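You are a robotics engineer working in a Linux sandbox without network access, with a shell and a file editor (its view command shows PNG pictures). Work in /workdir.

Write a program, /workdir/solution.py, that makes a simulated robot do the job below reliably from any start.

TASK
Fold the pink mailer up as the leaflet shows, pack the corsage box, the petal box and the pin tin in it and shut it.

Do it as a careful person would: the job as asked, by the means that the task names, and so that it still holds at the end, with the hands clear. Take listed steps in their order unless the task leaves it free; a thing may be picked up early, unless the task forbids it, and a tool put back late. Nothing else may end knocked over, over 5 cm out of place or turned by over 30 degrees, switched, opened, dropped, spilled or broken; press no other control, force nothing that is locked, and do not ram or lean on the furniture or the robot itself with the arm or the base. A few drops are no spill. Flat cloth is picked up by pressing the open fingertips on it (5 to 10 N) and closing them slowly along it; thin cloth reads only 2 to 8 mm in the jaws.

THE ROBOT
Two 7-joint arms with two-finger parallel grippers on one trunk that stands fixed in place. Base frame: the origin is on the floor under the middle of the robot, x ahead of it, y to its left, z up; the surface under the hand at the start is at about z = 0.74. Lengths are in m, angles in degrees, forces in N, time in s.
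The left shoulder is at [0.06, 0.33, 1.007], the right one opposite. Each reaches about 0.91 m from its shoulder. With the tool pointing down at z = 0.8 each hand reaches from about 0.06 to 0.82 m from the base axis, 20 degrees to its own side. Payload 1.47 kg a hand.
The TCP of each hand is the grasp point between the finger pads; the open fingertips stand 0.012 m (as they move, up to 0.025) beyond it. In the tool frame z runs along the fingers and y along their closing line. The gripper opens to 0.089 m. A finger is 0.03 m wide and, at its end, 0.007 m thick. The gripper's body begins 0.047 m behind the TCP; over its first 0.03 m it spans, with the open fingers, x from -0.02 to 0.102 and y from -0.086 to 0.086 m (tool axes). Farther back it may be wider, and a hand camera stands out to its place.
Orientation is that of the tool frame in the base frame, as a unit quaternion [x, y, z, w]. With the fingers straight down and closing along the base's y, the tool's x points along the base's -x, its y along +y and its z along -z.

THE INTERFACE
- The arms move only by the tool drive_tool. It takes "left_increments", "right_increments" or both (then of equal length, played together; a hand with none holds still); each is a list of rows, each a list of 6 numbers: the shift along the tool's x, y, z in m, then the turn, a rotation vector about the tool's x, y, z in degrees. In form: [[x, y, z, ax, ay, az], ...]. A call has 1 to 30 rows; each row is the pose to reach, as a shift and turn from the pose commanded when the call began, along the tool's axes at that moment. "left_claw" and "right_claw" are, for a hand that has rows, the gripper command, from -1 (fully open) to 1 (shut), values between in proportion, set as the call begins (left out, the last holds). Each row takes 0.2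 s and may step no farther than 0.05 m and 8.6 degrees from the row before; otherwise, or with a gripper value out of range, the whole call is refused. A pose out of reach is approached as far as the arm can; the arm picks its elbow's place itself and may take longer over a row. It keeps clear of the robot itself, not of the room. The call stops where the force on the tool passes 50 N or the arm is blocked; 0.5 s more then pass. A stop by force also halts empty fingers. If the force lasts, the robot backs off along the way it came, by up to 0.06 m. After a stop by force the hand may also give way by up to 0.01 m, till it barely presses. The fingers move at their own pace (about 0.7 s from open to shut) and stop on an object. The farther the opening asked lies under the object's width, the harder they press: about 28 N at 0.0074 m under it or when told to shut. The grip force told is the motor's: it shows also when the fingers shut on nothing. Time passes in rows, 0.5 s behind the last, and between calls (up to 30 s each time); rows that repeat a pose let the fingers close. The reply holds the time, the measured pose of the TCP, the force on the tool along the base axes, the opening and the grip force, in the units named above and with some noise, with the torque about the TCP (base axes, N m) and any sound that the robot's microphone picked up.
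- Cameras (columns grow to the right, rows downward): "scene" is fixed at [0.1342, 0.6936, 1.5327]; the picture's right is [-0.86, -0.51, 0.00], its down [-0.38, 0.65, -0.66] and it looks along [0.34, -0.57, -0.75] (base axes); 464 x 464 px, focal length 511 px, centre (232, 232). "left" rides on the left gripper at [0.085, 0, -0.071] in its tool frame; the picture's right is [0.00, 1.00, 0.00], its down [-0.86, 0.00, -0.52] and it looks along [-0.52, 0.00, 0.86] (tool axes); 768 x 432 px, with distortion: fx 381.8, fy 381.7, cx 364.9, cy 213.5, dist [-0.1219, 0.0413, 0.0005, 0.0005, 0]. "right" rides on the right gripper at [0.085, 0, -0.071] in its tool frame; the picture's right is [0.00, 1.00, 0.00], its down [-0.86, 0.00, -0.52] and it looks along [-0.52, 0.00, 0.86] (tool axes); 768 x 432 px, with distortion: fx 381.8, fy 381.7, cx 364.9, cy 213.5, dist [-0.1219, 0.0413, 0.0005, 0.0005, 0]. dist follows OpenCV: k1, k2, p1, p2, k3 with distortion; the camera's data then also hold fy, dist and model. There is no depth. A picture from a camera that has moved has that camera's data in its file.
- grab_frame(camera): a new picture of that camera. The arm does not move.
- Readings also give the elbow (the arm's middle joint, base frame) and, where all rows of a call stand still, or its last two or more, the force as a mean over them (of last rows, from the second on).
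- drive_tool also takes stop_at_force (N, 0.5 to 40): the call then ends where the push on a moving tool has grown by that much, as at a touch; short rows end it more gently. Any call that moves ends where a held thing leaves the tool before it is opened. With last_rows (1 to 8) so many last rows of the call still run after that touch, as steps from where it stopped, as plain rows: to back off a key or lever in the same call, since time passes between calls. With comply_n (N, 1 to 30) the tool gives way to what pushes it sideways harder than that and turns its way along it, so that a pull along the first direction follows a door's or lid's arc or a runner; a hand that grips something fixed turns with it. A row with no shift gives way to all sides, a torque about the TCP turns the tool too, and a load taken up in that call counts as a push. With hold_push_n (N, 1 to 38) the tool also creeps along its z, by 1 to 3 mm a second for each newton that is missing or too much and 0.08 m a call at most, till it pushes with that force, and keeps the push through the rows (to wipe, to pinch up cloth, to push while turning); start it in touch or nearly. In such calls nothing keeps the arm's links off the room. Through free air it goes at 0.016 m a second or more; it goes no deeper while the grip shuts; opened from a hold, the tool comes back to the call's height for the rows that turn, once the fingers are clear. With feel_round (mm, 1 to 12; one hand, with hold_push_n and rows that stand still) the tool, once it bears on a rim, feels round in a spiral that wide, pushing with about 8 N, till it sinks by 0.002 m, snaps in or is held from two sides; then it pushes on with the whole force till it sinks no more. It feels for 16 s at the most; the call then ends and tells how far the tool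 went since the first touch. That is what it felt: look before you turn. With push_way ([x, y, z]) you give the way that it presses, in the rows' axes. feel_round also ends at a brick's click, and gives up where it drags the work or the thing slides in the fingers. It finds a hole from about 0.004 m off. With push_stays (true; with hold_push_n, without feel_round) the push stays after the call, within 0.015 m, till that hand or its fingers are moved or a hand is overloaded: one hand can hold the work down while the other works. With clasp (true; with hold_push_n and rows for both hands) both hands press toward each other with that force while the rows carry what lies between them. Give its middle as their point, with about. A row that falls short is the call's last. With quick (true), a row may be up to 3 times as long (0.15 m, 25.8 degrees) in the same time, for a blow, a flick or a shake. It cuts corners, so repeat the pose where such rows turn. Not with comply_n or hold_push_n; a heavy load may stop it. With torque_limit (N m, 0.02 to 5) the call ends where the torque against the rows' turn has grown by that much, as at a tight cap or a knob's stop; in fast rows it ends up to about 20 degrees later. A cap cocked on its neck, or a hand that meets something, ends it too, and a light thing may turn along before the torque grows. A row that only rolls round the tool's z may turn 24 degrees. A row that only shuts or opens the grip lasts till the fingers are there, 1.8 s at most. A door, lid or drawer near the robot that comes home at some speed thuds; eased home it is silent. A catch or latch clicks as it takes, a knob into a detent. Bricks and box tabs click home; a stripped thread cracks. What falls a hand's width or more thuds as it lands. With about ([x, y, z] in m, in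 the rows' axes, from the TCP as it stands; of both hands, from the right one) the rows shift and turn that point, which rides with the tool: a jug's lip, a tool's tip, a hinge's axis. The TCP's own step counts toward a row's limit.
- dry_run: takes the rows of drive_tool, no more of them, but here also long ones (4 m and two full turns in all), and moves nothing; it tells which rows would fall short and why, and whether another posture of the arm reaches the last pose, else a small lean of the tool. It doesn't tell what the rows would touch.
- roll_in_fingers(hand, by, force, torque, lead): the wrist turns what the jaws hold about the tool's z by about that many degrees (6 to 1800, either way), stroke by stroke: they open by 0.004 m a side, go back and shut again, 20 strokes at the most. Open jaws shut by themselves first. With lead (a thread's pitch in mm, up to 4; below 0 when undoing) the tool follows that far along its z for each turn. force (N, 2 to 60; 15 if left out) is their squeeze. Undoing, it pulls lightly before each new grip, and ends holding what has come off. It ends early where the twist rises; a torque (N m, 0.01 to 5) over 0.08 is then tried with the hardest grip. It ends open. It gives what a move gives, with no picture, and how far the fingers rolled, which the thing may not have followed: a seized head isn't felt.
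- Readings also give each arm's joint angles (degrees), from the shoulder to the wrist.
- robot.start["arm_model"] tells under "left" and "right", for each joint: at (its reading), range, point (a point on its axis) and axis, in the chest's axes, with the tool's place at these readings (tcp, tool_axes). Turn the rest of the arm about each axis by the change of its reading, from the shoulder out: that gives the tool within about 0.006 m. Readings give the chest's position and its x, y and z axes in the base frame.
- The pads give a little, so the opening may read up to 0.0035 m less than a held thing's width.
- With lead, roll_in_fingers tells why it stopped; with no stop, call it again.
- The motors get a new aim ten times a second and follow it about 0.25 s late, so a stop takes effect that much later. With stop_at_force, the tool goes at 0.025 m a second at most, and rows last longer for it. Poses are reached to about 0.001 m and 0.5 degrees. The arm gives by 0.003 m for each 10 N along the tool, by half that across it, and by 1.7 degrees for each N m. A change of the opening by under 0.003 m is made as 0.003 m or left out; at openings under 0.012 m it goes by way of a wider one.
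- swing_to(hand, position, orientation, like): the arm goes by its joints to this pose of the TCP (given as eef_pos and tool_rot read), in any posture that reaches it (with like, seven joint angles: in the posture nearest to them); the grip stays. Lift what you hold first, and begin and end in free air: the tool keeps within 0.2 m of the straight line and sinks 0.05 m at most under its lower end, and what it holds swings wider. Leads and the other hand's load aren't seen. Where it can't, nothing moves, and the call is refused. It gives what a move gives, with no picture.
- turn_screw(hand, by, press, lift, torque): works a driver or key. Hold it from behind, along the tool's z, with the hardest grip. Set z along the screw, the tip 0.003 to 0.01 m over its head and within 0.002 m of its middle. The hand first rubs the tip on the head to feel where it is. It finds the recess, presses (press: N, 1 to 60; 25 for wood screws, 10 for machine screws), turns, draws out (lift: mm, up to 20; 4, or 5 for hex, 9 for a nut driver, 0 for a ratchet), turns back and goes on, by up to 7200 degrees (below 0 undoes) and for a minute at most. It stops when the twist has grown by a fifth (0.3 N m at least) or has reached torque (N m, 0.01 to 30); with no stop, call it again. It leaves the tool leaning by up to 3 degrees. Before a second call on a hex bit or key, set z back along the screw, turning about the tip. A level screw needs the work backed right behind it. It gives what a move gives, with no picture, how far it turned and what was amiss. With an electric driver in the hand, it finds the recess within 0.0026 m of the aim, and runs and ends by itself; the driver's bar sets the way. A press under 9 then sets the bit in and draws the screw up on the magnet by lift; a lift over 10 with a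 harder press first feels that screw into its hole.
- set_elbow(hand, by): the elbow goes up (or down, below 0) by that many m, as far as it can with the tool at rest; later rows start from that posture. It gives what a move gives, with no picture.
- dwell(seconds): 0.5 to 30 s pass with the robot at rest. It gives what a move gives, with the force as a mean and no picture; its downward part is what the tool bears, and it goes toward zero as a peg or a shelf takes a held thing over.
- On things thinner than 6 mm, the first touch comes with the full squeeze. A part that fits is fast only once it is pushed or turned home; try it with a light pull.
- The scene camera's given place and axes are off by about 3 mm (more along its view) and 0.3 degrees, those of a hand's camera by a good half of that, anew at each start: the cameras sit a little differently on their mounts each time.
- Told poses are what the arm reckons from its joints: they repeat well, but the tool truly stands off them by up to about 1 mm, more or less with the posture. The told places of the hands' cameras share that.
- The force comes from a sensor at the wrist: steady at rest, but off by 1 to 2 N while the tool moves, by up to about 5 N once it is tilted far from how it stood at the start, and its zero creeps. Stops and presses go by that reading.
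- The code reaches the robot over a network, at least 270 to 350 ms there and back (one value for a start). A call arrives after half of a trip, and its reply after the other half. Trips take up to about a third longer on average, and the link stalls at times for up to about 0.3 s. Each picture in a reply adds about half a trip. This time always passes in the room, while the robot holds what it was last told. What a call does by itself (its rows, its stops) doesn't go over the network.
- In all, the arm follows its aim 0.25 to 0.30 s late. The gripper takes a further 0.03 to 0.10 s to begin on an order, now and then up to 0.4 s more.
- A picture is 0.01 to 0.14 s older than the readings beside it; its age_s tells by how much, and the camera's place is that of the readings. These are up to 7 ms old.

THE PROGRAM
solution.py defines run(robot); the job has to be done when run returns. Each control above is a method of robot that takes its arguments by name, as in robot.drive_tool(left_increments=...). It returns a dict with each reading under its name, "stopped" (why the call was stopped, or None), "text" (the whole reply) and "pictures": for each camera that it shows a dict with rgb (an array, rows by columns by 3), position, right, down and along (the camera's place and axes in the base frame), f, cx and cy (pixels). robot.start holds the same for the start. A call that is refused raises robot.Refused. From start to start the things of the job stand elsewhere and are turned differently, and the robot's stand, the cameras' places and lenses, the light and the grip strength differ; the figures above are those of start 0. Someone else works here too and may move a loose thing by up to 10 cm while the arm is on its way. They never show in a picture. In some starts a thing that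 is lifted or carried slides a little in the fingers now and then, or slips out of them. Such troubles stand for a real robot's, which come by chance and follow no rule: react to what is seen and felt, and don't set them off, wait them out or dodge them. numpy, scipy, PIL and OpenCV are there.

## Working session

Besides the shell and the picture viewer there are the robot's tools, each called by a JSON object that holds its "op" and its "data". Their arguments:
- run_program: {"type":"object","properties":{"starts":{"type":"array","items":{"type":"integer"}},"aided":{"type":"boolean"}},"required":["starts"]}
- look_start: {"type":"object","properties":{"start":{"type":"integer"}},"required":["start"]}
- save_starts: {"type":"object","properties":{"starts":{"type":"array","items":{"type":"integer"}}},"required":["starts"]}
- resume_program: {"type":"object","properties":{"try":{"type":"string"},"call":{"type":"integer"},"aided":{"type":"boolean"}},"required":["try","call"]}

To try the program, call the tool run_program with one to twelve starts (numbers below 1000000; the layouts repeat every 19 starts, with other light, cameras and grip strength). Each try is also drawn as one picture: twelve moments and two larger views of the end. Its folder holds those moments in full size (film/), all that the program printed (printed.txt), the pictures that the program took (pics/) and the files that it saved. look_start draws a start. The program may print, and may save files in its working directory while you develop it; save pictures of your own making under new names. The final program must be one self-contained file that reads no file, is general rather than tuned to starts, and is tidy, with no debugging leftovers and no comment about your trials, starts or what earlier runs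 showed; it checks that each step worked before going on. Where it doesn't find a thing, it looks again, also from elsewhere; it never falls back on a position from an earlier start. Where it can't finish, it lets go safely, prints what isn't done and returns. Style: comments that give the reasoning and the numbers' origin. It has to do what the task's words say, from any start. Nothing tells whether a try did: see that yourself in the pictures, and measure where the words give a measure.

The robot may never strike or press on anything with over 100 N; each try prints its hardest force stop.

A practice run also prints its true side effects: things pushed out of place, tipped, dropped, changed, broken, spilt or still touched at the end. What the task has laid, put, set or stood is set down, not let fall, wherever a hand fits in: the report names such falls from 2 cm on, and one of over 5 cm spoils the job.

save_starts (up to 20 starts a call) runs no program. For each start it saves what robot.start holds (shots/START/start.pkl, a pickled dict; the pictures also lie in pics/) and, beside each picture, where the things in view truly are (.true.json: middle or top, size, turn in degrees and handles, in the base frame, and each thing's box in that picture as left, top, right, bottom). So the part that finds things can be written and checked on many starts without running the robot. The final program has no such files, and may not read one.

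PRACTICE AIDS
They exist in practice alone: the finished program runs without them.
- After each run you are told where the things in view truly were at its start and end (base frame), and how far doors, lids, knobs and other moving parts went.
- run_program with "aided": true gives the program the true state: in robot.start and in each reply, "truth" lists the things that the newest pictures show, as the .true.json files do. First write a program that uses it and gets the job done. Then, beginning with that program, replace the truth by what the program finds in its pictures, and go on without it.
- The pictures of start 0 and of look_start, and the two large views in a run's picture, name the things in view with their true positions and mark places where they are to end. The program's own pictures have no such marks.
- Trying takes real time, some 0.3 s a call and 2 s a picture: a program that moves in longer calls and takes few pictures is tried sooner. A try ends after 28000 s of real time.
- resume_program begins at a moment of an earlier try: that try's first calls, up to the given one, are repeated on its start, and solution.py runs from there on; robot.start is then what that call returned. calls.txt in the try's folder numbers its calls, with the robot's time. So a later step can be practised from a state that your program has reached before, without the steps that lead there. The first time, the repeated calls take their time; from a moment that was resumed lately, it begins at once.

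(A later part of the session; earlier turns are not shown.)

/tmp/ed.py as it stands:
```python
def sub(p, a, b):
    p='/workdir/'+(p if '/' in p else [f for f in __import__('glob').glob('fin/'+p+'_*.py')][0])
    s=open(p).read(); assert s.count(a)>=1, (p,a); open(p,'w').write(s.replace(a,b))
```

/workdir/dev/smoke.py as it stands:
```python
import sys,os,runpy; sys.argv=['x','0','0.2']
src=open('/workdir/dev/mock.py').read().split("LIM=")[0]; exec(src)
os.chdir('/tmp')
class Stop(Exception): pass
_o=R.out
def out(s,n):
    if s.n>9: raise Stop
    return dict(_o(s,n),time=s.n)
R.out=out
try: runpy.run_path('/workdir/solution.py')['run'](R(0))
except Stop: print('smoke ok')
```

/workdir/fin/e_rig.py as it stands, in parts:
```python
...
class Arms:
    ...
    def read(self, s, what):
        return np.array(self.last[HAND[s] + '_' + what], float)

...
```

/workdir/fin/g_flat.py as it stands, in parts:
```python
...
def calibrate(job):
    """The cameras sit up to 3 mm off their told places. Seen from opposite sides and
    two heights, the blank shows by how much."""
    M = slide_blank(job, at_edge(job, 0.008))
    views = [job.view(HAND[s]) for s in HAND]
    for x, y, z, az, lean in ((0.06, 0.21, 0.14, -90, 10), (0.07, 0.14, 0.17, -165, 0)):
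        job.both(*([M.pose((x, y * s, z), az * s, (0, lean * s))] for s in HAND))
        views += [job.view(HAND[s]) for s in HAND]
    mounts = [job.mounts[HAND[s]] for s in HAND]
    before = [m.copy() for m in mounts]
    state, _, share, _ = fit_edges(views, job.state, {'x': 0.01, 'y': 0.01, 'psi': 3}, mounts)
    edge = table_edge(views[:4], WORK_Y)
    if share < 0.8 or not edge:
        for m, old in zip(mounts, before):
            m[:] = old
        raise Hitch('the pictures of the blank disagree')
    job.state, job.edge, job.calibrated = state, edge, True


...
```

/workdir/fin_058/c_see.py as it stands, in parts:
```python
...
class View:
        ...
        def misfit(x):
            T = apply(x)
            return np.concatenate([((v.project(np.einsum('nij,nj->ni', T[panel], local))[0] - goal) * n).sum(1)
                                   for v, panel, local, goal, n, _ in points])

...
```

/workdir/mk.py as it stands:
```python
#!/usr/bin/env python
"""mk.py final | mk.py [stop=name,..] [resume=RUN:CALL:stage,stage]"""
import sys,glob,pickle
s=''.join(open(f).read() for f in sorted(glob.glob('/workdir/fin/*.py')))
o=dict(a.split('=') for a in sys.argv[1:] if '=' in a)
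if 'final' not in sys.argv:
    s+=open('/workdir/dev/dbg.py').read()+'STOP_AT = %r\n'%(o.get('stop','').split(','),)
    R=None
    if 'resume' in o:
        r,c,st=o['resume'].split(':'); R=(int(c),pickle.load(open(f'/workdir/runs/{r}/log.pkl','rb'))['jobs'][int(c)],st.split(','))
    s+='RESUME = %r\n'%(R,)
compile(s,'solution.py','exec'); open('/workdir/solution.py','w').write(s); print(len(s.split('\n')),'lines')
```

```bash
cd /workdir && cat fin/c_see.py
```

```text
# ---------------------------------------------------------------- pictures

def chroma(rgb):
    """log(r/g), log(b/g) and log brightness: shade leaves the first two alone,
    and a colour cast only adds a constant to them."""
    L = np.log(cv2.GaussianBlur(rgb.astype(np.float32), (0, 0), 0.7) + 4)
    return L[..., 0] - L[..., 1], L[..., 2] - L[..., 1], L.mean(-1)


def gripper_parts(pose, opening):
    """Corner points of the two fingers and of the body, a little enlarged."""
    def block(*levels):
        return np.array([(x, y, z) for z, xs, ys in levels for x in xs for y in ys]) @ pose.R.T + pose.tcp

    tip, w, x = tip_z(opening) + 0.002, opening / 2, (-0.017, 0.017)
    return [block((tip, x, s * V(w - 0.002, w + 0.009)), (tip - 0.012, x, s * V(w - 0.002, w + 0.016)),
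                  (tip - 0.055, x, s * V(w - 0.002, w + 0.027))) for s in HAND] + [
        block((-0.035, (-0.028, 0.028), (-0.065, 0.065)), (-0.25, (-0.05, 0.05), (-0.055, 0.055)))]


class View:
    """A picture without its distortion, with colours taken relative to the wood.
    `mount` corrects the camera's told place (m) and axes (degrees), in its own axes."""

    def __init__(self, picture, mount, wood=None, blocks=()):
        self.mount = mount
        self.f, self.c = V(picture['f'], picture.get('fy', picture['f'])), V(picture['cx'], picture['cy'])
        self.rgb = np.ascontiguousarray(picture['rgb'])
        if picture.get('dist') is not None:
            K = np.array([[self.f[0], 0, self.c[0]], [0, self.f[1], self.c[1]], [0, 0, 1]])
            self.rgb = cv2.undistort(self.rgb, K, V(*picture['dist']))
        self.told_eye = V(*picture['position'])
        self.told_axes = np.array([picture[k] for k in ('right', 'down', 'along')], float).T
        self.size = V(*self.rgb.shape[1::-1])
        self.free = np.ones(self.rgb.shape[:2], np.float32)      # 0 where a gripper hides the view
        for points in blocks:
            uv, depth = self.project(points)
            if depth.min() > 0.02:
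                cv2.fillConvexPoly(self.free, cv2.convexHull(np.round(uv).astype(np.int32)), 0)
        colours = chroma(self.rgb)
        self.wood_colour = self.table_colour(colours) if wood is None else wood
        self.a, self.b, self.light = (c - float(w) for c, w in zip(colours, self.wood_colour))
        # Against the wood at (0, 0), pink lies at (0.12, 0.33) and white or grey at (-0.18, 0.28).
        lit = np.clip((self.light + 2.1) / 0.4, 0, 1) * self.free
        self.pink = np.clip(np.minimum((self.b + 0.4 * self.a) / 0.34, (self.a + 0.17) / 0.28), 0, 1) * lit
        self.wood = np.clip(1.6 - np.hypot(self.a, self.b) / 0.11, 0, 1) * lit

    def table_colour(self, colours):
        """The wood is the yellowest of the large patches on the table in front of the robot."""
        x, y = np.meshgrid(np.linspace(0.33, 0.68, 60), np.linspace(-0.45, 0.6, 150))
        uv, depth = self.project(np.c_[x.ravel(), y.ravel(), np.full(x.size, TABLE)])
        u, v = np.round(uv[self.inside(uv) & (depth > 0.02)]).astype(int).T
        c = np.stack([layer[v, u] for layer in colours], 1)[self.free[v, u] > 0]
        middle = np.median(c[c[:, 1] <= np.percentile(c[:, 1], 20)], 0)
        for _ in range(3):
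            middle = np.median(c[np.linalg.norm(c[:, :2] - middle[:2], axis=1) < 0.12], 0)
        return middle

    @property
    def eye(self):
        return self.told_eye + self.told_axes @ self.mount[:3]

    @property
    def axes(self):
        return self.told_axes @ spin(self.mount[3:], 1)

    def project(self, points):
        q = (points - self.eye) @ self.axes
        return self.c + self.f * q[..., :2] / np.maximum(q[..., 2:], 0.01), q[..., 2]

    def rays(self, uv):
        return np.c_[(uv - self.c) / self.f, np.ones(len(uv))] @ self.axes.T

    def on_plane(self, uv, z):
        d = self.rays(np.atleast_2d(uv))
        return self.eye + d * ((z - self.eye[2]) / d[:, 2:])

    def inside(self, uv, margin=0):
        return ((uv >= margin) & (uv <= self.size - 1 - margin)).all(-1)

    def sample(self, layer, uv):
        uv = uv.astype(np.float32)
        return cv2.remap(layer, uv[..., 0], uv[..., 1], cv2.INTER_LINEAR, borderMode=cv2.BORDER_REPLICATE)

    def outline(self, polygons, shrink=1):
        """Mask of what the polygons cover, in a picture `shrink` times smaller."""
        mask = np.zeros((int(self.size[1]) // shrink, int(self.size[0]) // shrink), np.uint8)
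        uv, depth = self.project(np.concatenate(polygons))
        uv = np.round(np.clip((uv + 0.5) / shrink - 0.5, -4000, 4000) * 16).astype(np.int32)
        ends = np.cumsum([len(p) for p in polygons])
        for i, j in zip(np.r_[0, ends], ends):
            if depth[i:j].min() > 0.02:
                cv2.fillConvexPoly(mask, uv[i:j], 1, shift=4)
        return mask


def area_score(views, layers, polygons, shrink):
    """Sum of each view's layer over what the polygons cover."""
    return sum(float((layer * v.outline(polygons, shrink)).sum()) for v, layer in zip(views, layers))


def shrunk(layer, shrink):
    h, w = layer.shape[0] // shrink, layer.shape[1] // shrink
    return cv2.resize(layer[:h * shrink, :w * shrink], (w, h), interpolation=cv2.INTER_AREA)


def climb(score, state, steps, halvings):
    """Pattern search: step along each unknown while that raises the score."""
    best, steps = score(state), dict(steps)
    for _ in range(halvings + 1):
        for _ in range(12):
            before = best
            for key, d in steps.items():
                for trial in ({**state, key: state.get(key, 0) + d}, {**state, key: state.get(key, 0) - d}):
                    s = score(trial)
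                    if s > best:
                        best, state = s, trial
                        break
            if best == before:
                break
        steps = {k: d / 2 for k, d in steps.items()}
    return state, best


def rim_points(view, state):
    """The outline points at which this view should show pink giving way to something else."""
    placed, rows = place(state), []
    for i, (name, (R, t)) in enumerate(placed.items()):
        p, eye = PANELS[name], (view.eye - t) @ R
        z = CARD if eye[2] > CARD / 2 else 0
        rim, out = np.c_[p.rim, np.full(len(p.rim), z)], np.c_[p.out, np.zeros(len(p.rim))]
        along = np.c_[-p.out[:, 1], p.out[:, 0], np.zeros(len(p.rim))]
        (uv, depth), (ua, _), (uo, _), (ub, _) = (
            view.project(q @ R.T + t) for q in (rim, rim + 0.001 * along, rim + 0.001 * out, rim + V(0, 0, CARD - 2 * z)))
        n = (ua - uv)[:, ::-1] * (1, -1)
        n /= np.linalg.norm(n, axis=1)[:, None] + 1e-9
        n *= np.sign(((uo - uv) * n).sum(1))[:, None]
        stripe = p.cut & (((ub - uv) * n).sum(1) > 3.5)
        ok = (depth > 0.04) & view.inside(uv, 5)
        rows.append(np.c_[np.full(len(uv), i), rim, uv, n, depth, stripe][ok])
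    rows = np.concatenate(rows)
    if not len(rows):
        return (), (), (), ()
    uv, n, depth, stripe = rows[:, 4:6], rows[:, 6:8], rows[:, 8], rows[:, 9] > 0
    here, within, near, beyond = first_hit(
        placed, view.eye, view.rays(np.concatenate([uv + k * n for k in (0, -4, 2.5, 6)]))).reshape(4, -1)
    ok = (here > depth - 0.001) & np.isfinite(within) & (stripe | (np.isinf(near) & np.isinf(beyond)))
    ok &= view.sample(view.free, uv[:, None] + V(-4, 0, 5)[:, None] * n[:, None]).min(1) > 0.9
    return rows[ok, 0].astype(int), rows[ok, 1:4], uv[ok], n[ok]


def find_edges(view, uv, n, reach):
    """Offset along each normal of the nearest clear step down from pink, and whether there is one."""
    k = np.arange(-reach - 3, reach + 4)
    p = view.sample(view.pink, uv[:, None] + k[:, None] * n[:, None])
    m = len(k)
    step = (p[:, :m - 5] + p[:, 1:m - 4]) / 2 - (p[:, 3:m - 2] + p[:, 4:m - 1]) / 2
    at = k[2:m - 3]
    best = np.argmax(step * np.exp(-0.5 * (at / reach) ** 2), 1)
    i = np.arange(len(uv))
    fall = np.maximum(np.stack([p[i, best + j] - p[i, best + j + 1] for j in range(4)], 1), 0)
    return at[best] + fall @ V(-1.5, -0.5, 0.5, 1.5) / (fall.sum(1) + 1e-6), step[i, best] > 0.28


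def agreement(views, state):
    """Edge points of the model that the pictures confirm, less half of those they don't."""
    total = 0
    for v in views:
        _, _, uv, n = rim_points(v, state)
        if len(uv):
            offset, found = find_edges(v, uv, n, 4)
            total += (1.5 * found * np.exp(-(offset / 3) ** 2) - 0.5).sum()
    return total


def fit_edges(views, state, spread, mounts=()):
    """Least squares on the pink edges. `spread` gives the unknowns and how far each may be off;
    the camera mounts given are solved for as well. Returns the state, the standard
    error of each unknown, and the share and count of edge points that agree."""
    keys = list(spread)
    sigma = np.r_[list(spread.values()), [0.003, 0.003, 0.003, 0.3, 0.3, 0.3] * len(mounts)]
    x0 = np.concatenate([[state.get(k, 0) for k in keys], *mounts])
    x, state = x0.copy(), dict(state)

    def apply(x):
        state.update(zip(keys, x))
        for j, m in enumerate(mounts):
            m[:] = x[len(keys) + 6 * j:][:6]
        return np.array([np.c_[R, t] for R, t in place(state).values()])

    for reach in (16, 12, 8, 5, 4, 3):
        points = []
        for v in views:
            panel, local, uv, n = rim_points(v, state)
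            if len(uv):
                offset, found = find_edges(v, uv, n, reach)
                points.append((v, panel, np.c_[local, np.ones(len(uv))], uv + offset[:, None] * n, n, found))
        if not points:
            return state, dict(spread), 0.0, 0

        def misfit(x):
            T = apply(x)
            return np.concatenate([((v.project(np.einsum('nij,nj->ni', T[panel], local))[0] - goal) * n).sum(1)
                                   for v, panel, local, goal, n, _ in points])

        found = np.concatenate([p[5] for p in points])
        r = misfit(x)
        J = np.stack([(misfit(x + 0.01 * sigma * e) - r) / 0.01 for e in np.eye(len(x))], 1)
        d = np.zeros(len(x))
        for scale in (1, 0.5, 0.3):
            # Neighbouring points err alike, so ten of them count as one measurement of a pixel.
            w = 0.1 * found / (1 + ((r + J @ d) / (scale * reach)) ** 2) ** 2
            H = J.T @ (w[:, None] * J) + np.eye(len(x))
            d = -np.linalg.solve(H, J.T @ (w * r) + (x - x0) / sigma)
        x = x + d * sigma
        agree = found & (abs(misfit(x)) < 2)
    errors = dict(zip(keys, np.sqrt(np.diag(np.linalg.inv(H))) * sigma))
    return state, errors, float(agree.mean()), int(agree.sum())
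```

```bash
cd /workdir && cat /tmp/ed.py && python - <<'E'
exec(open('/tmp/ed.py').read())
sub('c', "agree = found & (abs(misfit(x)) < 2)", "agree = found & (abs(misfit(x)) < 3)")
sub('g', "if share < 0.8 or not edge:", "if share < 0.7 or not edge:")
E
cat fin/f_job.py fin/g_flat.py
```

```text
def sub(p, a, b):
    p='/workdir/'+(p if '/' in p else [f for f in __import__('glob').glob('fin/'+p+'_*.py')][0])
    s=open(p).read(); assert s.count(a)>=1, (p,a); open(p,'w').write(s.replace(a,b))


# ---------------------------------------------------------------- looking, holding, trying again

WORK_Y = 0.2


def watch_pose(M, s, lean=55):
    """Out of the way at the box's side, with the box in the hand's camera, and not too near the shoulder."""
    P = M.pose((-0.02, 0.24 * s, 0.21), -90 * s, (0, lean * s))
    return P.moved((max(0, 0.41 - P.p[0]), 0, 0))


def hold_pose(M, s):
    """Pinching the front wall from above, leaning out so that the other hand has room."""
    return M.pose((-0.0615, 0.056 * s, 0.052), -90 * s, (0, 35 * s))


class Job(Arms):
    """The arms together with what is known of the scene."""

    def __init__(self, robot):
        super().__init__(robot)
        self.mounts = {camera: np.zeros(6) for camera in robot.start['pictures']}
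        self.woods, self.calibrated = {}, False
        self.state = {}       # the mailer: x, y, psi and the angles of the hinges worked so far
        self.things = {}      # where each thing to pack was last seen
        self.edge = None      # the table's front edge
        self.station = None   # where the mailer is to stand for the work in hand
        self.tabs = {1: 0, -1: 0}   # clicks heard from each side wall's two tabs
        self.locked = set()   # the hinges that those tabs hold at 90 degrees
        self.holder = None    # the hand that has the front wall

    @property
    def box(self):
        return Frame(self.state['x'], self.state['y'], self.state['psi'])

    def angle(self, name):
        return self.state.get(name, 0)

    @property
    def lid_angle(self):
        """Against the table: 90 upright, 180 shut."""
        return self.angle('back') + self.angle('lid')

    def view(self, camera, reply=None):
        picture = (reply or self.robot.grab_frame(camera=camera))['pictures'][camera]
        blocks = [part for s in HAND for part in gripper_parts(self.pose(s), self.opening(s))]
        view = View(picture, self.mounts[camera], self.woods.get(camera), blocks)
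        self.woods[camera] = view.wood_colour
        return view

    def fit(self, views, expect=None, sweeps=()):
        """Updates the mailer's state if the pictures pin it down to 2 mm; tells whether they did."""
        guess = {**self.state, **(expect or {})}
        unsure = [*(expect or ()), *(k for changes in sweeps for k in changes[0])]
        spread = {**{k: 4 for k in guess if k not in self.locked}, **dict.fromkeys(unsure, 12), 'x': 0.02, 'y': 0.02, 'psi': 6}
        state, errors, share, count = find_mailer(views, guess, spread, sweeps)
        if share < 0.55 or count < 50 or max(errors['x'], errors['y']) > 0.002:
            return False
        self.state = state
        return True

    def look(self, expect=None, sweeps=()):
        """Measures the mailer with both hands' cameras. `expect` gives what the last moves should
        have changed, `sweeps` what else may have come of them."""
        for s in HAND:
            if s != self.holder:
                self.unwind(s)
                self.sync(s)
        if not self.fit([self.view(HAND[s]) for s in HAND], expect, sweeps):
            self.state.update(expect or {})
            raise Hitch('the mailer is not seen as expected')
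        return self.box

    def relocate(self):
        """Finds the mailer wherever it is and however its folds stand, from more than one place."""
        sweeps = sweep(-60, 110, *(k for k in PANELS if k in self.state and k not in self.locked))
        for shift in ((0, 0, 0.03), (0.05, 0.03, 0.07), (-0.03, -0.03, 0.05)):
            views = [self.view(camera) for camera in self.mounts]
            self.state = search_mailer(views, self.state)
            M = Frame(self.state['x'], self.state['y'], 0)
            for s in HAND:
                self.unwind(s)
            self.both(*([watch_pose(M, s).moved(shift)] for s in HAND))
            if self.fit([self.view(HAND[s]) for s in HAND], sweeps=sweeps):
                return
        raise GiveUp('the mailer can no longer be made out')

    def park(self, s):
        self.travel(s, watch_pose(self.box, s))

    def hold(self, s, press=0.003, grasp=hold_pose):
        """Takes the front wall with this hand, pressing the box lightly onto the table, and parks the other.
        The pinch squares the box to the hand, so the frame returned is exact along x."""
        if self.holder != s:
            self.let_go()
            for _ in range(3):
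                M = self.box
                self.play({s: self.line(self.aim[s], [hold_pose(M, s).up(0.13)]),
                           -s: self.line(self.aim[-s], [watch_pose(M, -s)])}, {s: 0.04})
                if self.look().gap(M) < 0.025:
                    break
            P = grasp(self.box, s)
            self.go(s, P.up(0.05))
            self.go(s, P, step=0.012)
            self.pinch(s, 'front wall')
            self.holder = s
        self.go(s, grasp(self.box, s).up(-press))
        return self.box

    def let_go(self):
        if self.holder:
            s, self.holder = self.holder, None
            P = self.aim[s].up(0.003)
            self.go(s, P)
            self.release(s, 0.03, P.up(0.11))

    def choose_station(self, x, outline, turn=0):
        """Both arms work best with the mailer at y = 0.2. It goes farther left, turning by `turn` degrees a metre,
        where its outline would come within 0.085 m of a thing: the board reaches 0.071 m from those on it."""
        y = WORK_Y
        for name, f in self.things.items():
            if f['y'] < WORK_Y and not is_inside(self, name):
                left = 0.085 ** 2 - (x + outline[:, 0] - f['x']) ** 2
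                y = max([y, *(f['y'] - outline[left > 0, 1] + np.sqrt(left[left > 0]))])
        self.station = Frame(x, y, turn * (y - WORK_Y))
        return self.station

    def drag(self, s):
        """Slides the box by its front wall to its station, by the way that is farthest from the things."""
        if self.station.gap(self.box) > 0.012:
            (x0, y0, _), (x, y, _), psi = self.hold(s, press=0).o, self.station.o, self.station.psi
            corner = Frame(x0, y, psi) if y > y0 else Frame(x, y0, psi)
            self.go(s, hold_pose(corner, s), hold_pose(self.station, s), step=0.012, turn=3)
            self.state.update(x=x, y=y, psi=psi)
            self.let_go()

    def clear(self):
        """Lets go of everything and raises both hands out of the work."""
        self.holder = None
        for s in HAND:
            self.sync(s)
            self.grip(s, min(0.085, self.opening(s) + 0.012))
        for s in sorted(HAND, key=lambda s: -self.aim[s].tcp[2]):
            # Along the fingers if that is free, else straight up, else away from the other arm.
            for out in (self.aim[s].back(0.05), self.aim[s].up(0.05), self.aim[s].moved((0.03, 0.04 * s, 0.03))):
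                try:
                    self.go(s, out, out.up(max(0.02, TABLE + 0.24 - out.tcp[2])), step=0.015)
                    break
                except Hitch:
                    continue

    def achieve(self, what, done, action, *arguments, tries=4):
        """Repeats an action until `done` says so. After a hitch the hands are cleared and the mailer is found anew."""
        lost = False
        for left in range(tries, -1, -1):
            try:
                if lost:
                    self.clear()
                    self.relocate()
                lost = False
                if done():
                    return
                if left:
                    action(self, *arguments)
            except Hitch as hitch:
                print('%s: %s; looking again' % (what, hitch))
                lost = True
        raise GiveUp(what + ' did not work')


# ---------------------------------------------------------------- the flat blank

def note_things(job, views):
    for name, item in ITEMS.items():
        found = [f for f in (find_item(v, item, job.state) for v in views) if f and f['whole'] and f['match'] > 0.78]
        if found:
            job.things[name] = max(found, key=lambda f: f['match'] + 0.1 * f['near'])


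def over_blank(job, shift=(0, 0, 0)):
    """Both cameras above the blank, as far as the arms reach, looking back over its front half at the table's edge."""
    def above(s):
        p = V(min(job.box.o[0] + 0.07, 0.6), job.box.o[1] + 0.12 * s, TABLE + 0.22) + shift
        return [Pose(p - V(*cs(heading_from(s, p)), 0) * max(0, beyond_reach(s, p) + 0.03), 0)]

    job.both(above(1), above(-1), openings={1: 0, -1: 0})


def survey(job):
    """Finds the things, the blank and the table's edge."""
    views = [job.view(camera, job.robot.start) for camera in job.mounts]
    job.swing(-1, Pose((0.42, -0.24, TABLE + 0.27), 0), centre=True)
    job.swing(1, Pose((0.45, 0.32, TABLE + 0.27), 0), centre=True)
    note_things(job, views)
    for x, y in ((0.6, -0.2), (0.45, -0.3), (0.6, -0.05)):
        if len(job.things) == len(ITEMS):
            break
        job.go(-1, Pose((x, y, TABLE + 0.3), 0))
        note_things(job, [job.view('right'), job.view('scene')])
    if len(job.things) < len(ITEMS):
        raise GiveUp('not found: ' + ', '.join(set(ITEMS) - set(job.things)))

    for shift in ((0, 0, 0), (-0.04, 0.03, 0.06), (0.03, -0.03, 0.1)):
        job.state = search_mailer([job.view(camera) for camera in job.mounts], {})
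        over_blank(job, shift)
        views = [job.view(HAND[s]) for s in HAND]
        job.edge = table_edge(views, WORK_Y)
        if job.fit(views) and job.edge:
            return
    raise GiveUp("the blank or the table's edge was not found")


def slide_blank(job, goal):
    """Slides and turns the blank with a shut hand pressed on each side flap. Card grips the table about
    as well as the fingertips do, so it follows only 0.75 of their shift and half of their turn."""
    for _ in range(7):
        over_blank(job)
        M = job.look()
        if np.linalg.norm(M.o - goal.o) < 0.008 and abs(M.psi - goal.psi) < 3:
            return M
        shift, turn = goal.o - M.o, goal.psi - M.psi
        spots = {s: M.vec(*0.137 * cs(90 * s + np.clip(turn, -28, 28)), 0) for s in HAND}
        if abs(turn) > 15:                              # turned first, where the left arm has room
            shift[0] = max(shift[0], 0.39 - M.o[0])
        if beyond_reach(-1, M.o + spots[-1]) > 0:       # the left hand draws it nearer by the front wall
            turn, spots = 0, {1: M.vec(-0.093, 0, 0)}
            job.go(-1, job.aim[-1].moved((-0.05, -0.2, 0)))
        part = 1 / max(1, abs(turn) / 27, np.linalg.norm(shift) / 0.13)     # at most what keeps the fingers on the flaps
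        shift, turn = shift * part, turn * part

        def finger(s, k, z):
            """At part k of the stroke; it starts back by half of what it will slip."""
            p = M.pt(0, 0, z) + (k - 0.125) / 0.75 * shift + spin((0, 0, 1), (k - 0.25) / 0.5 * turn) @ spots[s]
            return Pose(p, 0, (lean[s], 0), TIP).up(0.015 * cs(lean[s])[1])

        # Pushing away from the shoulder, the folded left arm would dig in, so its finger trails like a brush.
        lean = {1: 0, -1: 0}
        lean[1] = 12 * (finger(1, 1, 0).p[0] > finger(1, 0, 0).p[0] + 0.01)

        job.play({s: job.line(job.aim[s], [finger(s, 0, z) for z in (0.08, 0.012, 0.008, 0.005, CARD)]) for s in spots})
        n = math.ceil(max(np.linalg.norm(finger(s, 1, 0).p - finger(s, 0, 0).p) for s in spots) / 0.006)
        job.play({s: [finger(s, k, CARD) for k in np.clip(np.arange(-3, n + 2) / n, 0, 1)] for s in spots}, hold_push_n=10)
        for s in spots:
            job.sync(s)
        job.play({s: [job.aim[s].up(z) for z in (0.01, 0.04, 0.07)] for s in spots})
        job.state.update(x=M.o[0] + shift[0], y=M.o[1] + shift[1], psi=M.psi + turn)
    raise Hitch('the blank does not follow the fingers')


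def at_edge(job, gap):
    """The blank's frame when its front edge lies this far behind the table's."""
    y = job.choose_station(job.edge.o[0] + 0.125 + gap, BLANK).o[1]
    return Frame(*job.edge.pt(0.125 + gap, y - WORK_Y, 0)[:2], job.edge.psi)


def calibrate(job):
    """The cameras sit up to 3 mm off their told places. Seen from opposite sides and
    two heights, the blank shows by how much."""
    M = slide_blank(job, at_edge(job, 0.008))
    views = [job.view(HAND[s]) for s in HAND]
    for x, y, z, az, lean in ((0.06, 0.21, 0.14, -90, 10), (0.07, 0.14, 0.17, -165, 0)):
        job.both(*([M.pose((x, y * s, z), az * s, (0, lean * s))] for s in HAND))
        views += [job.view(HAND[s]) for s in HAND]
    mounts = [job.mounts[HAND[s]] for s in HAND]
    before = [m.copy() for m in mounts]
    state, _, share, _ = fit_edges(views, job.state, {'x': 0.01, 'y': 0.01, 'psi': 3}, mounts)
    edge = table_edge(views[:4], WORK_Y)
    if share < 0.7 or not edge:
        for m, old in zip(mounts, before):
            m[:] = old
        raise Hitch('the pictures of the blank disagree')
    job.state, job.edge, job.calibrated = state, edge, True


def on_front_wall(angle, height, y):
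    """A point on the front wall's outer face, this far from its hinge, at this fold angle."""
    c, s = cs(angle)
    return V(-0.0615 - height * c - CARD / 2 * s, y, CARD / 2 + height * s - CARD / 2 * c)


def crease_station(job):
    """Wholly on the table, and just so far out that a hand fits between the front wall and the
    robot: from x = 0.39 on, and more where the blank has to lie before the left shoulder."""
    x = 0.39 + 0.45 * (job.choose_station(0.39, BLANK).o[1] - WORK_Y)
    return job.choose_station(max(x, job.edge.o[0] + 0.138), BLANK)


def lift_front(job):
    """No finger gets under flat card on a table. So the left hand slides the front wall 13 mm over the
    table's edge, onto a waiting finger of the right, which scoops it up, pinches it and bends it upright."""
    M = job.box
    if M.gap(at_edge(job, 0.008)) > 0.014:
        M = slide_blank(job, at_edge(job, 0.008))
    F = Frame(*job.edge.pt(0.125 - 0.013, job.edge.local(M.o)[1], 0)[:2], job.edge.psi)
    w = 0.03
    y = np.clip(0.14 - F.o[1], -0.085, -0.06)     # the wrist has to fit between the trunk and the left shoulder

    def pinching(angle):
        return F.pose((-0.0615, y, 0.0535), 90, (0, -15)).turned(F.vec(0, 1, 0), angle - 90, F.pt(-0.0615, 0, CARD / 2))

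    def scooping(angle, tilt, depth):
        return pinching(tilt).put(F.pt(*on_front_wall(angle, 0.063, y)), (0, -w / 2, tip_z(w) - depth))

    def pressing(z):
        return Pose(M.pt(0, -0.03, z), -45, (15, 10), TIP)

    wait = scooping(0, 52, 0.008)
    job.both([pressing(0.16).moved((0, 0.12, 0)), pressing(0.06), pressing(0.008)],
             [wait.moved((0.06, -0.12, 0.12)), wait.up(0.06), wait.up(0.02)], openings={1: 0, -1: w})
    job.go(-1, wait, step=0.004, touch=4)
    job.go(1, pressing(-0.001), pressing(-0.001).moved(F.vec(-F.local(M.o)[0] / 0.6 - 0.008, 0, 0)), step=0.003)
    job.go(-1, *(scooping(*k) for k in ((8, 46, 0.009), (16, 40, 0.012), (28, 40, 0.022), (40, 40, 0.035))),
           step=0.004, turn=3)
    job.play({-1: job.line(job.aim[-1], [pinching(40)], 0.004) + [pinching(40)] * 3}, {-1: 0})
    job.pinch(-1, 'front wall')
    job.state.update(x=F.o[0], front=45)
    job.go(1, job.aim[1].up(0.02), watch_pose(F, 1))
    job.go(-1, *(pinching(a).up(0.008 * min(1, (a - 40) / 50)) for a in [*range(45, 106, 5), 90]))

    x, y, _ = crease_station(job).o
    P, left = job.aim[-1].up(0.008), max(0, y - F.o[1])
    job.go(-1, P, P.moved((0, left, 0)), P.moved((x - F.o[0] - 0.02, left, 0)), step=0.015)
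    job.release(-1, 0.04, job.aim[-1].up(0.1))
    job.state.update(x=x, y=F.o[1] + left)
    job.swing(-1, watch_pose(job.box, -1))
    job.look({'front': 50}, sweep(0, 90, 'front'))


def crease_front(job, deepest):
    """A fold keeps 0.69 of what it is bent beyond 30 degrees, so the wall must go to 160 to stay upright.
    The left hand pins the floor while a shut right finger bends the wall down to the height given."""
    if job.box.o[0] < crease_station(job).o[0] - 0.02:
        slide_blank(job, job.station)
    M = job.box
    y = np.clip(WORK_Y - M.o[1], -0.04, 0)      # keeps the right wrist off the left shoulder

    def pinning(z):
        return M.pose((0.04, y, z), -90, (20, 20), TIP)

    def bending(angle):
        p = on_front_wall(angle, 0.05, y - 0.02) + V(0, 0, 0.004 * np.clip((angle - 100) / 40, 0, 1))
        return M.pose(p, 90, (-np.clip(170 - angle, 20, 35), -10), (0, 0.006, tip_z(0)))

    first = bending(max(20, job.angle('front') - 20))
    above = M.pose((-0.12, y - 0.06, 0.17), 90, (-20, -10))
    job.swing(-1, above)
    job.both([pinning(0.1), pinning(0.012)], [first.moved(M.vec(-0.02, 0, z)) for z in (0.05, 0.01)] + [first],
             openings={1: 0, -1: 0})
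    job.go(1, pinning(0.004), step=0.003)
    # From about 130 degrees on, the ears lever the floor up; so the pin keeps its force, not its place.
    job.play({1: [job.aim[1]] * 6}, hold_push_n=16, push_stays=True)
    job.go(-1, *(bending(a) for a in np.r_[max(20, job.angle('front') - 20):130:5, 130:161:3]))
    for angle in range(166, 192, 3):       # the arm gives, so the measured height decides
        job.go(-1, bending(angle))
        if job.pose(-1).about(job.aim[-1].at).p[2] < TABLE + deepest or job.push(-1) > 32:
            break
    job.go(-1, *(bending(a) for a in range(angle - 10, 69, -10)), bending(70).up(0.06))
    job.sync(1)
    job.both([pinning(0.012), pinning(0.1), watch_pose(M, 1)], [above])
    job.swing(-1, watch_pose(M, -1))
    # The ears meet the side flaps on the way down and stay bent back.
    job.look({'front': 87, 'L front ear': -36, 'R front ear': -36}, sweep(40, 110, 'front'))
```

```bash
cd /workdir && python mk.py && python dev/smoke.py 2>&1 | tail -2; cat fin/e_rig.py
```

```text
1887 lines
Stopped: the blank or the table's edge was not found. Not done: finding the things, folding the mailer, packing, shutting the mailer.


# ---------------------------------------------------------------- the arms

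class Hitch(Exception):
    """A step did not go as planned; the hands are to be cleared and the step tried again."""


class Slip(Hitch):
    """The robot reports that what a hand held has left it."""


class GiveUp(Exception):
    """The job can't be finished."""


def shoulder(s):
    return V(0.06, 0.33 * s, 1.007)


def heading_from(s, p):
    """Heading of a point from this side's shoulder; the wrist turns about 175 degrees either way of it."""
    x, y, _ = p - shoulder(s)
    return math.degrees(math.atan2(y, x))


def beyond_reach(s, p):
    """How far a point lies outside of what an upright tool reaches with the elbow still bent."""
    return np.linalg.norm((p - shoulder(s))[:2]) - 0.66


class Linkage:
    """The robot's own model of an arm, used to foresee and to choose where the elbow goes."""

    def __init__(self, model, side):
        self.model, self.side = {k: np.array(v, float) for k, v in model.items()}, side

    def stand(self, angles):
        """Each joint's point and axis, the TCP and the tool's axes."""
        m, R, t, points, axes = self.model, np.eye(3), V(0, 0, shoulder(1)[2]), [], []
        for point, axis, change in zip(m['point'], m['axis'], angles - m['at']):
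            points.append(R @ point + t)
            axes.append(R @ axis)
            Q = spin(axis, change)
            R, t = R @ Q, t + R @ (point - Q @ point)
        return np.array(points), np.array(axes), R @ m['tcp'] + t, R @ m['tool_axes'].T

    def inward(self, angles):
        """How far the elbow is turned from its highest place toward the other arm."""
        points = self.stand(angles)[0]
        axis, elbow = points[4] - points[0], points[3] - points[0]
        across = np.cross(axis, (0, 0, 1))
        up = np.cross(across, axis) / np.linalg.norm(axis)
        return self.side * math.degrees(math.atan2(elbow @ across, elbow @ up))

    def step(self, angles, pose, inward=None):
        """One step toward a pose with the least turning of the joints, which is how the arm follows its rows."""
        points, axes, tcp, R = self.stand(angles)
        J = np.c_[np.cross(axes, tcp - points), axes].T
        error = np.r_[pose.tcp - tcp, cv2.Rodrigues(pose.R @ R.T)[0].ravel()]
        if inward is not None:
            now = self.inward(angles)
            J = np.vstack([J, [self.inward(angles + e) - now for e in np.eye(7)]])
            error = np.r_[error, math.radians(inward - now)]
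        change = np.degrees(J.T @ np.linalg.solve(J @ J.T + 1e-4 * np.eye(len(J)), error))
        return angles + change * min(1, 20 / (abs(change).max() + 1e-9))

    def elbows(self, angles, rows):
        """Where the elbow will be after each row."""
        for row in rows:
            for _ in range(3):
                angles = self.step(angles, row)
            yield self.stand(angles)[0][3]

    def posture(self, pose, inward, near):
        """Joint angles for a pose. Of the shoulder's two ways to stand alike, that which is
        nearer to the angles given is taken, unless it is near the joints' ends at 175 degrees."""
        s, heading = self.side, heading_from(self.side, pose.tcp)
        angles = V(-s * heading, 20, 0, 110, 0, 80, s * (pose.az - heading))
        for part in np.r_[np.linspace(0, 1, 10), np.ones(10)]:
            angles = self.step(angles, Pose(pose.p, pose.az, part * pose.lean, pose.at), part * inward)
        ways = [np.r_[wrap(angles[:3] * (1, k, 1) + V(90, 0, 90) * (1 - k)), angles[3:]] for k in (1, -1)]
        return min(ways, key=lambda q: abs(q - near).max() + 1000 * max(0, abs(q[:3]).max() - 135))


ELBOW_Y = -0.375   # the room's wall stands as near as y = -0.52, and the arm is 0.12 m thick on that side
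INWARD = {1: 0, -1: 40}    # the right arm reaches across; its elbow turned in keeps its wrist bent


class Arms:
    """Moves the tools along poses in the base frame. Everything is keyed by side."""

    def __init__(self, robot):
        self.robot, self.last, self.aim, self.clicks = robot, robot.start, {}, 0
        self.linkage = {s: Linkage(robot.start['arm_model'][HAND[s]], s) for s in HAND}
        for s in HAND:
            self.sync(s)

    def read(self, s, what):
        return np.array(self.last[HAND[s] + '_' + what], float)

    def opening(self, s):
        return float(self.read(s, 'opening'))

    def push(self, s):
        """Upward force on the tool."""
        return self.read(s, 'force')[2]

    def pose(self, s):
        p = self.read(s, 'eef_pos')
        near = self.aim[s].az if s in self.aim else heading_from(s, p) + s * self.read(s, 'joint angles')[6]
        return Pose.of(p, Rot.from_quat(self.read(s, 'tool_rot')).as_matrix(), near)

    def sync(self, s):
        """Rows count from the commanded pose, which a stop resets to the measured one."""
        self.aim[s] = self.pose(s).about(self.aim[s].at if s in self.aim else (0, 0, 0))

    def call(self, control, **arguments):
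        try:
            self.last = getattr(self.robot, control)(**arguments)
        except self.robot.Refused as refusal:
            raise Hitch('%s was refused: %s' % (control, refusal))
        self.clicks += sum(line.count('click') for line in self.last['text'].split('\n') if line.startswith('heard'))

    def line(self, start, poses, step=0.04, turn=8.0):
        """Rows from start through the poses, none longer than step (m) and turn (degrees)."""
        rows = []
        for a, b in zip([start, *poses], poses):
            n = max(1, math.ceil(np.linalg.norm(b.tcp - a.tcp) / step), math.ceil(abs(b.az - a.az) / turn))
            while True:
                part = [a.toward(b, k / n) for k in range(n + 1)]
                if all(np.linalg.norm(u.tcp - v.tcp) <= step + 1e-6 and turn_between(u.R, v.R) <= turn + 1e-3
                       for u, v in zip(part, part[1:])):
                    break
                n += 1
            rows += part[1:]
        return rows

    def rows_clear_of_wall(self, rows):
        """How many of these rows the right arm can play before its elbow nears the room's wall.
        If that is none, the elbow is first turned up, which brings it back over the shoulder."""
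        def count():
            limit = min(ELBOW_Y, self.read(-1, 'elbow')[1] - 0.005)
            elbows = self.linkage[-1].elbows(self.read(-1, 'joint angles'), rows)
            return next((i for i, elbow in enumerate(elbows) if elbow[1] < limit), len(rows))

        if count() < min(3, len(rows)):
            self.call('set_elbow', hand='right', by=0.3)
            if self.last['stopped'] or 'out of reach' in self.last['text']:
                self.sync(-1)
        return max(count(), 2)

    def play(self, paths, openings=None, touch=None, **options):
        """Plays each hand's rows together. Returns whether the touch asked for was felt."""
        n = max(map(len, paths.values()))
        paths, misses = {s: list(rows) + [rows[-1]] * (n - len(rows)) for s, rows in paths.items()}, 0
        while any(paths.values()):
            n = self.rows_clear_of_wall(paths[-1][:30]) if -1 in paths else 30
            arguments = {'stop_at_force': touch} if touch else dict(options)
            for s, rows in paths.items():
                c = self.aim[s]
                arguments[HAND[s] + '_increments'] = [
                    np.r_[(b.tcp - c.tcp) @ c.R, Rot.from_matrix(c.R.T @ b.R).as_rotvec(degrees=True)].tolist()
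                    for b in rows[:n]]
                if openings and s in openings:
                    arguments[HAND[s] + '_claw'] = float(np.clip(1 - 2 * openings[s] / 0.0889, -1, 1))
            self.call('drive_tool', **arguments)
            stop = self.last['stopped'] or ''
            short = re.search(r'out of reach.*?row (\d+).*', self.last['text'])
            row = re.search(r'row (\d+)', stop) or short
            n = int(row.group(1)) if row else n
            asked = {s: rows[:n][-1] for s, rows in paths.items()}
            self.aim.update(asked)
            paths = {s: rows[n:] for s, rows in paths.items()}
            if not stop and not short:
                continue
            for s in paths:
                self.sync(s)
            if 'as much as was asked' in stop:
                return True
            if stop:
                raise (Slip if 'left the tool' in stop else Hitch)(stop)
            # A row missed by a hair does no harm: go on from where the arm got to.
            misses += 1
            if misses > 3 or any(np.linalg.norm(self.aim[s].tcp - asked[s].tcp) > 0.012 for s in paths):
                raise Hitch(short.group(0))
            paths = {s: [self.aim[s].toward(row, 0.5) for row in rows[:1]] + rows for s, rows in paths.items()}
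        return False

    def go(self, s, *poses, step=0.04, turn=8.0, opening=None, touch=None):
        return self.play({s: self.line(self.aim[s], poses, step, turn)},
                         None if opening is None else {s: opening}, touch)

    def both(self, left, right, step=0.04, openings=None):
        self.play({1: self.line(self.aim[1], left, step), -1: self.line(self.aim[-1], right, step)}, openings)

    def grip(self, s, opening, pose=None):
        """Sets the opening and waits for it. Narrowing on a fold lets the card slide
        between the pads, which the robot takes for a loss; nothing is lost then."""
        for _ in range(3):
            try:
                self.play({s: self.line(self.aim[s], [pose]) + [pose] * 2 if pose else [self.aim[s]]}, {s: opening})
                break
            except Slip:
                continue
        return self.opening(s)

    def pinch(self, s, what):
        """Shuts on one layer of card, which reads 3 mm less the give of the pads."""
        if not 0.0012 < self.grip(s, 0) < 0.0055:
            raise Hitch('the fingers did not find the %s' % what)

    def release(self, s, opening, *away, step=0.04):
        """Opens, gives the fingers 0.8 s, then leaves."""
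        try:
            self.play({s: [self.aim[s]] * 4 + self.line(self.aim[s], away, step)}, {s: opening})
        except Slip:
            self.go(s, *away, step=step, opening=opening)

    def swing(self, s, pose, centre=False):
        """Goes to a pose in free air by the joints, which also sets the posture:
        the one nearest to the present, or else to the middle of the joints' ranges."""
        like = self.linkage[s].posture(pose, INWARD[s], 0 if centre else self.read(s, 'joint angles'))
        self.call('swing_to', hand=HAND[s], position=pose.tcp.tolist(),
                  orientation=Rot.from_matrix(pose.R).as_quat().tolist(), like=np.clip(like, -175, 175).tolist())
        self.aim[s] = pose
        self.sync(s)
        if self.last['stopped']:
            raise Hitch(self.last['stopped'])

    def swings_straight(self, s, pose):
        """Whether a swing to this pose keeps the fingertips within 0.035 m of the straight way."""
        linkage, start = self.linkage[s], self.read(s, 'joint angles')
        end = linkage.posture(pose, INWARD[s], start)
        way = np.linspace(self.aim[s].about(TIP).p, pose.about(TIP).p, 30)
        tips = (tcp + R @ TIP for _, _, tcp, R in map(linkage.stand, np.linspace(start, end, 7)))
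        return all(np.linalg.norm(way - tip, axis=1).min() < 0.035 for tip in tips)

    def unwind(self, s):
        """From move to move the elbow wanders and the joints wind up, so the posture is set anew."""
        linkage, angles, P = self.linkage[s], self.read(s, 'joint angles'), self.aim[s]
        if abs(linkage.inward(angles) - INWARD[s]) > 12 or abs(linkage.posture(P, INWARD[s], angles) - angles).max() > 60:
            (self.swing if self.swings_straight(s, P) else self.swing_over)(s, P)

    def swing_over(self, s, pose):
        """A swing may stray sideways but sinks 0.05 m at most, so it is safe from 0.33 m above the table."""
        def high(P):
            return P.up(max(0, TABLE + 0.33 - P.tcp[2]))

        (self.swing if self.swings_straight(s, high(self.aim[s])) else self.go)(s, high(self.aim[s]))
        self.swing(s, high(pose))
        self.go(s, pose)

    def travel(self, s, pose):
        """A move through free air. Along rows the elbow drifts outward as the hand rises, so a swing is better.
        Nor do rows serve a wrist that is straight or bent backward: it would run into its stop."""
        if self.swings_straight(s, pose):
            self.swing(s, pose)
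        elif self.read(s, 'joint angles')[5] > 10:
            self.go(s, pose)
        else:
            self.swing_over(s, pose)
```

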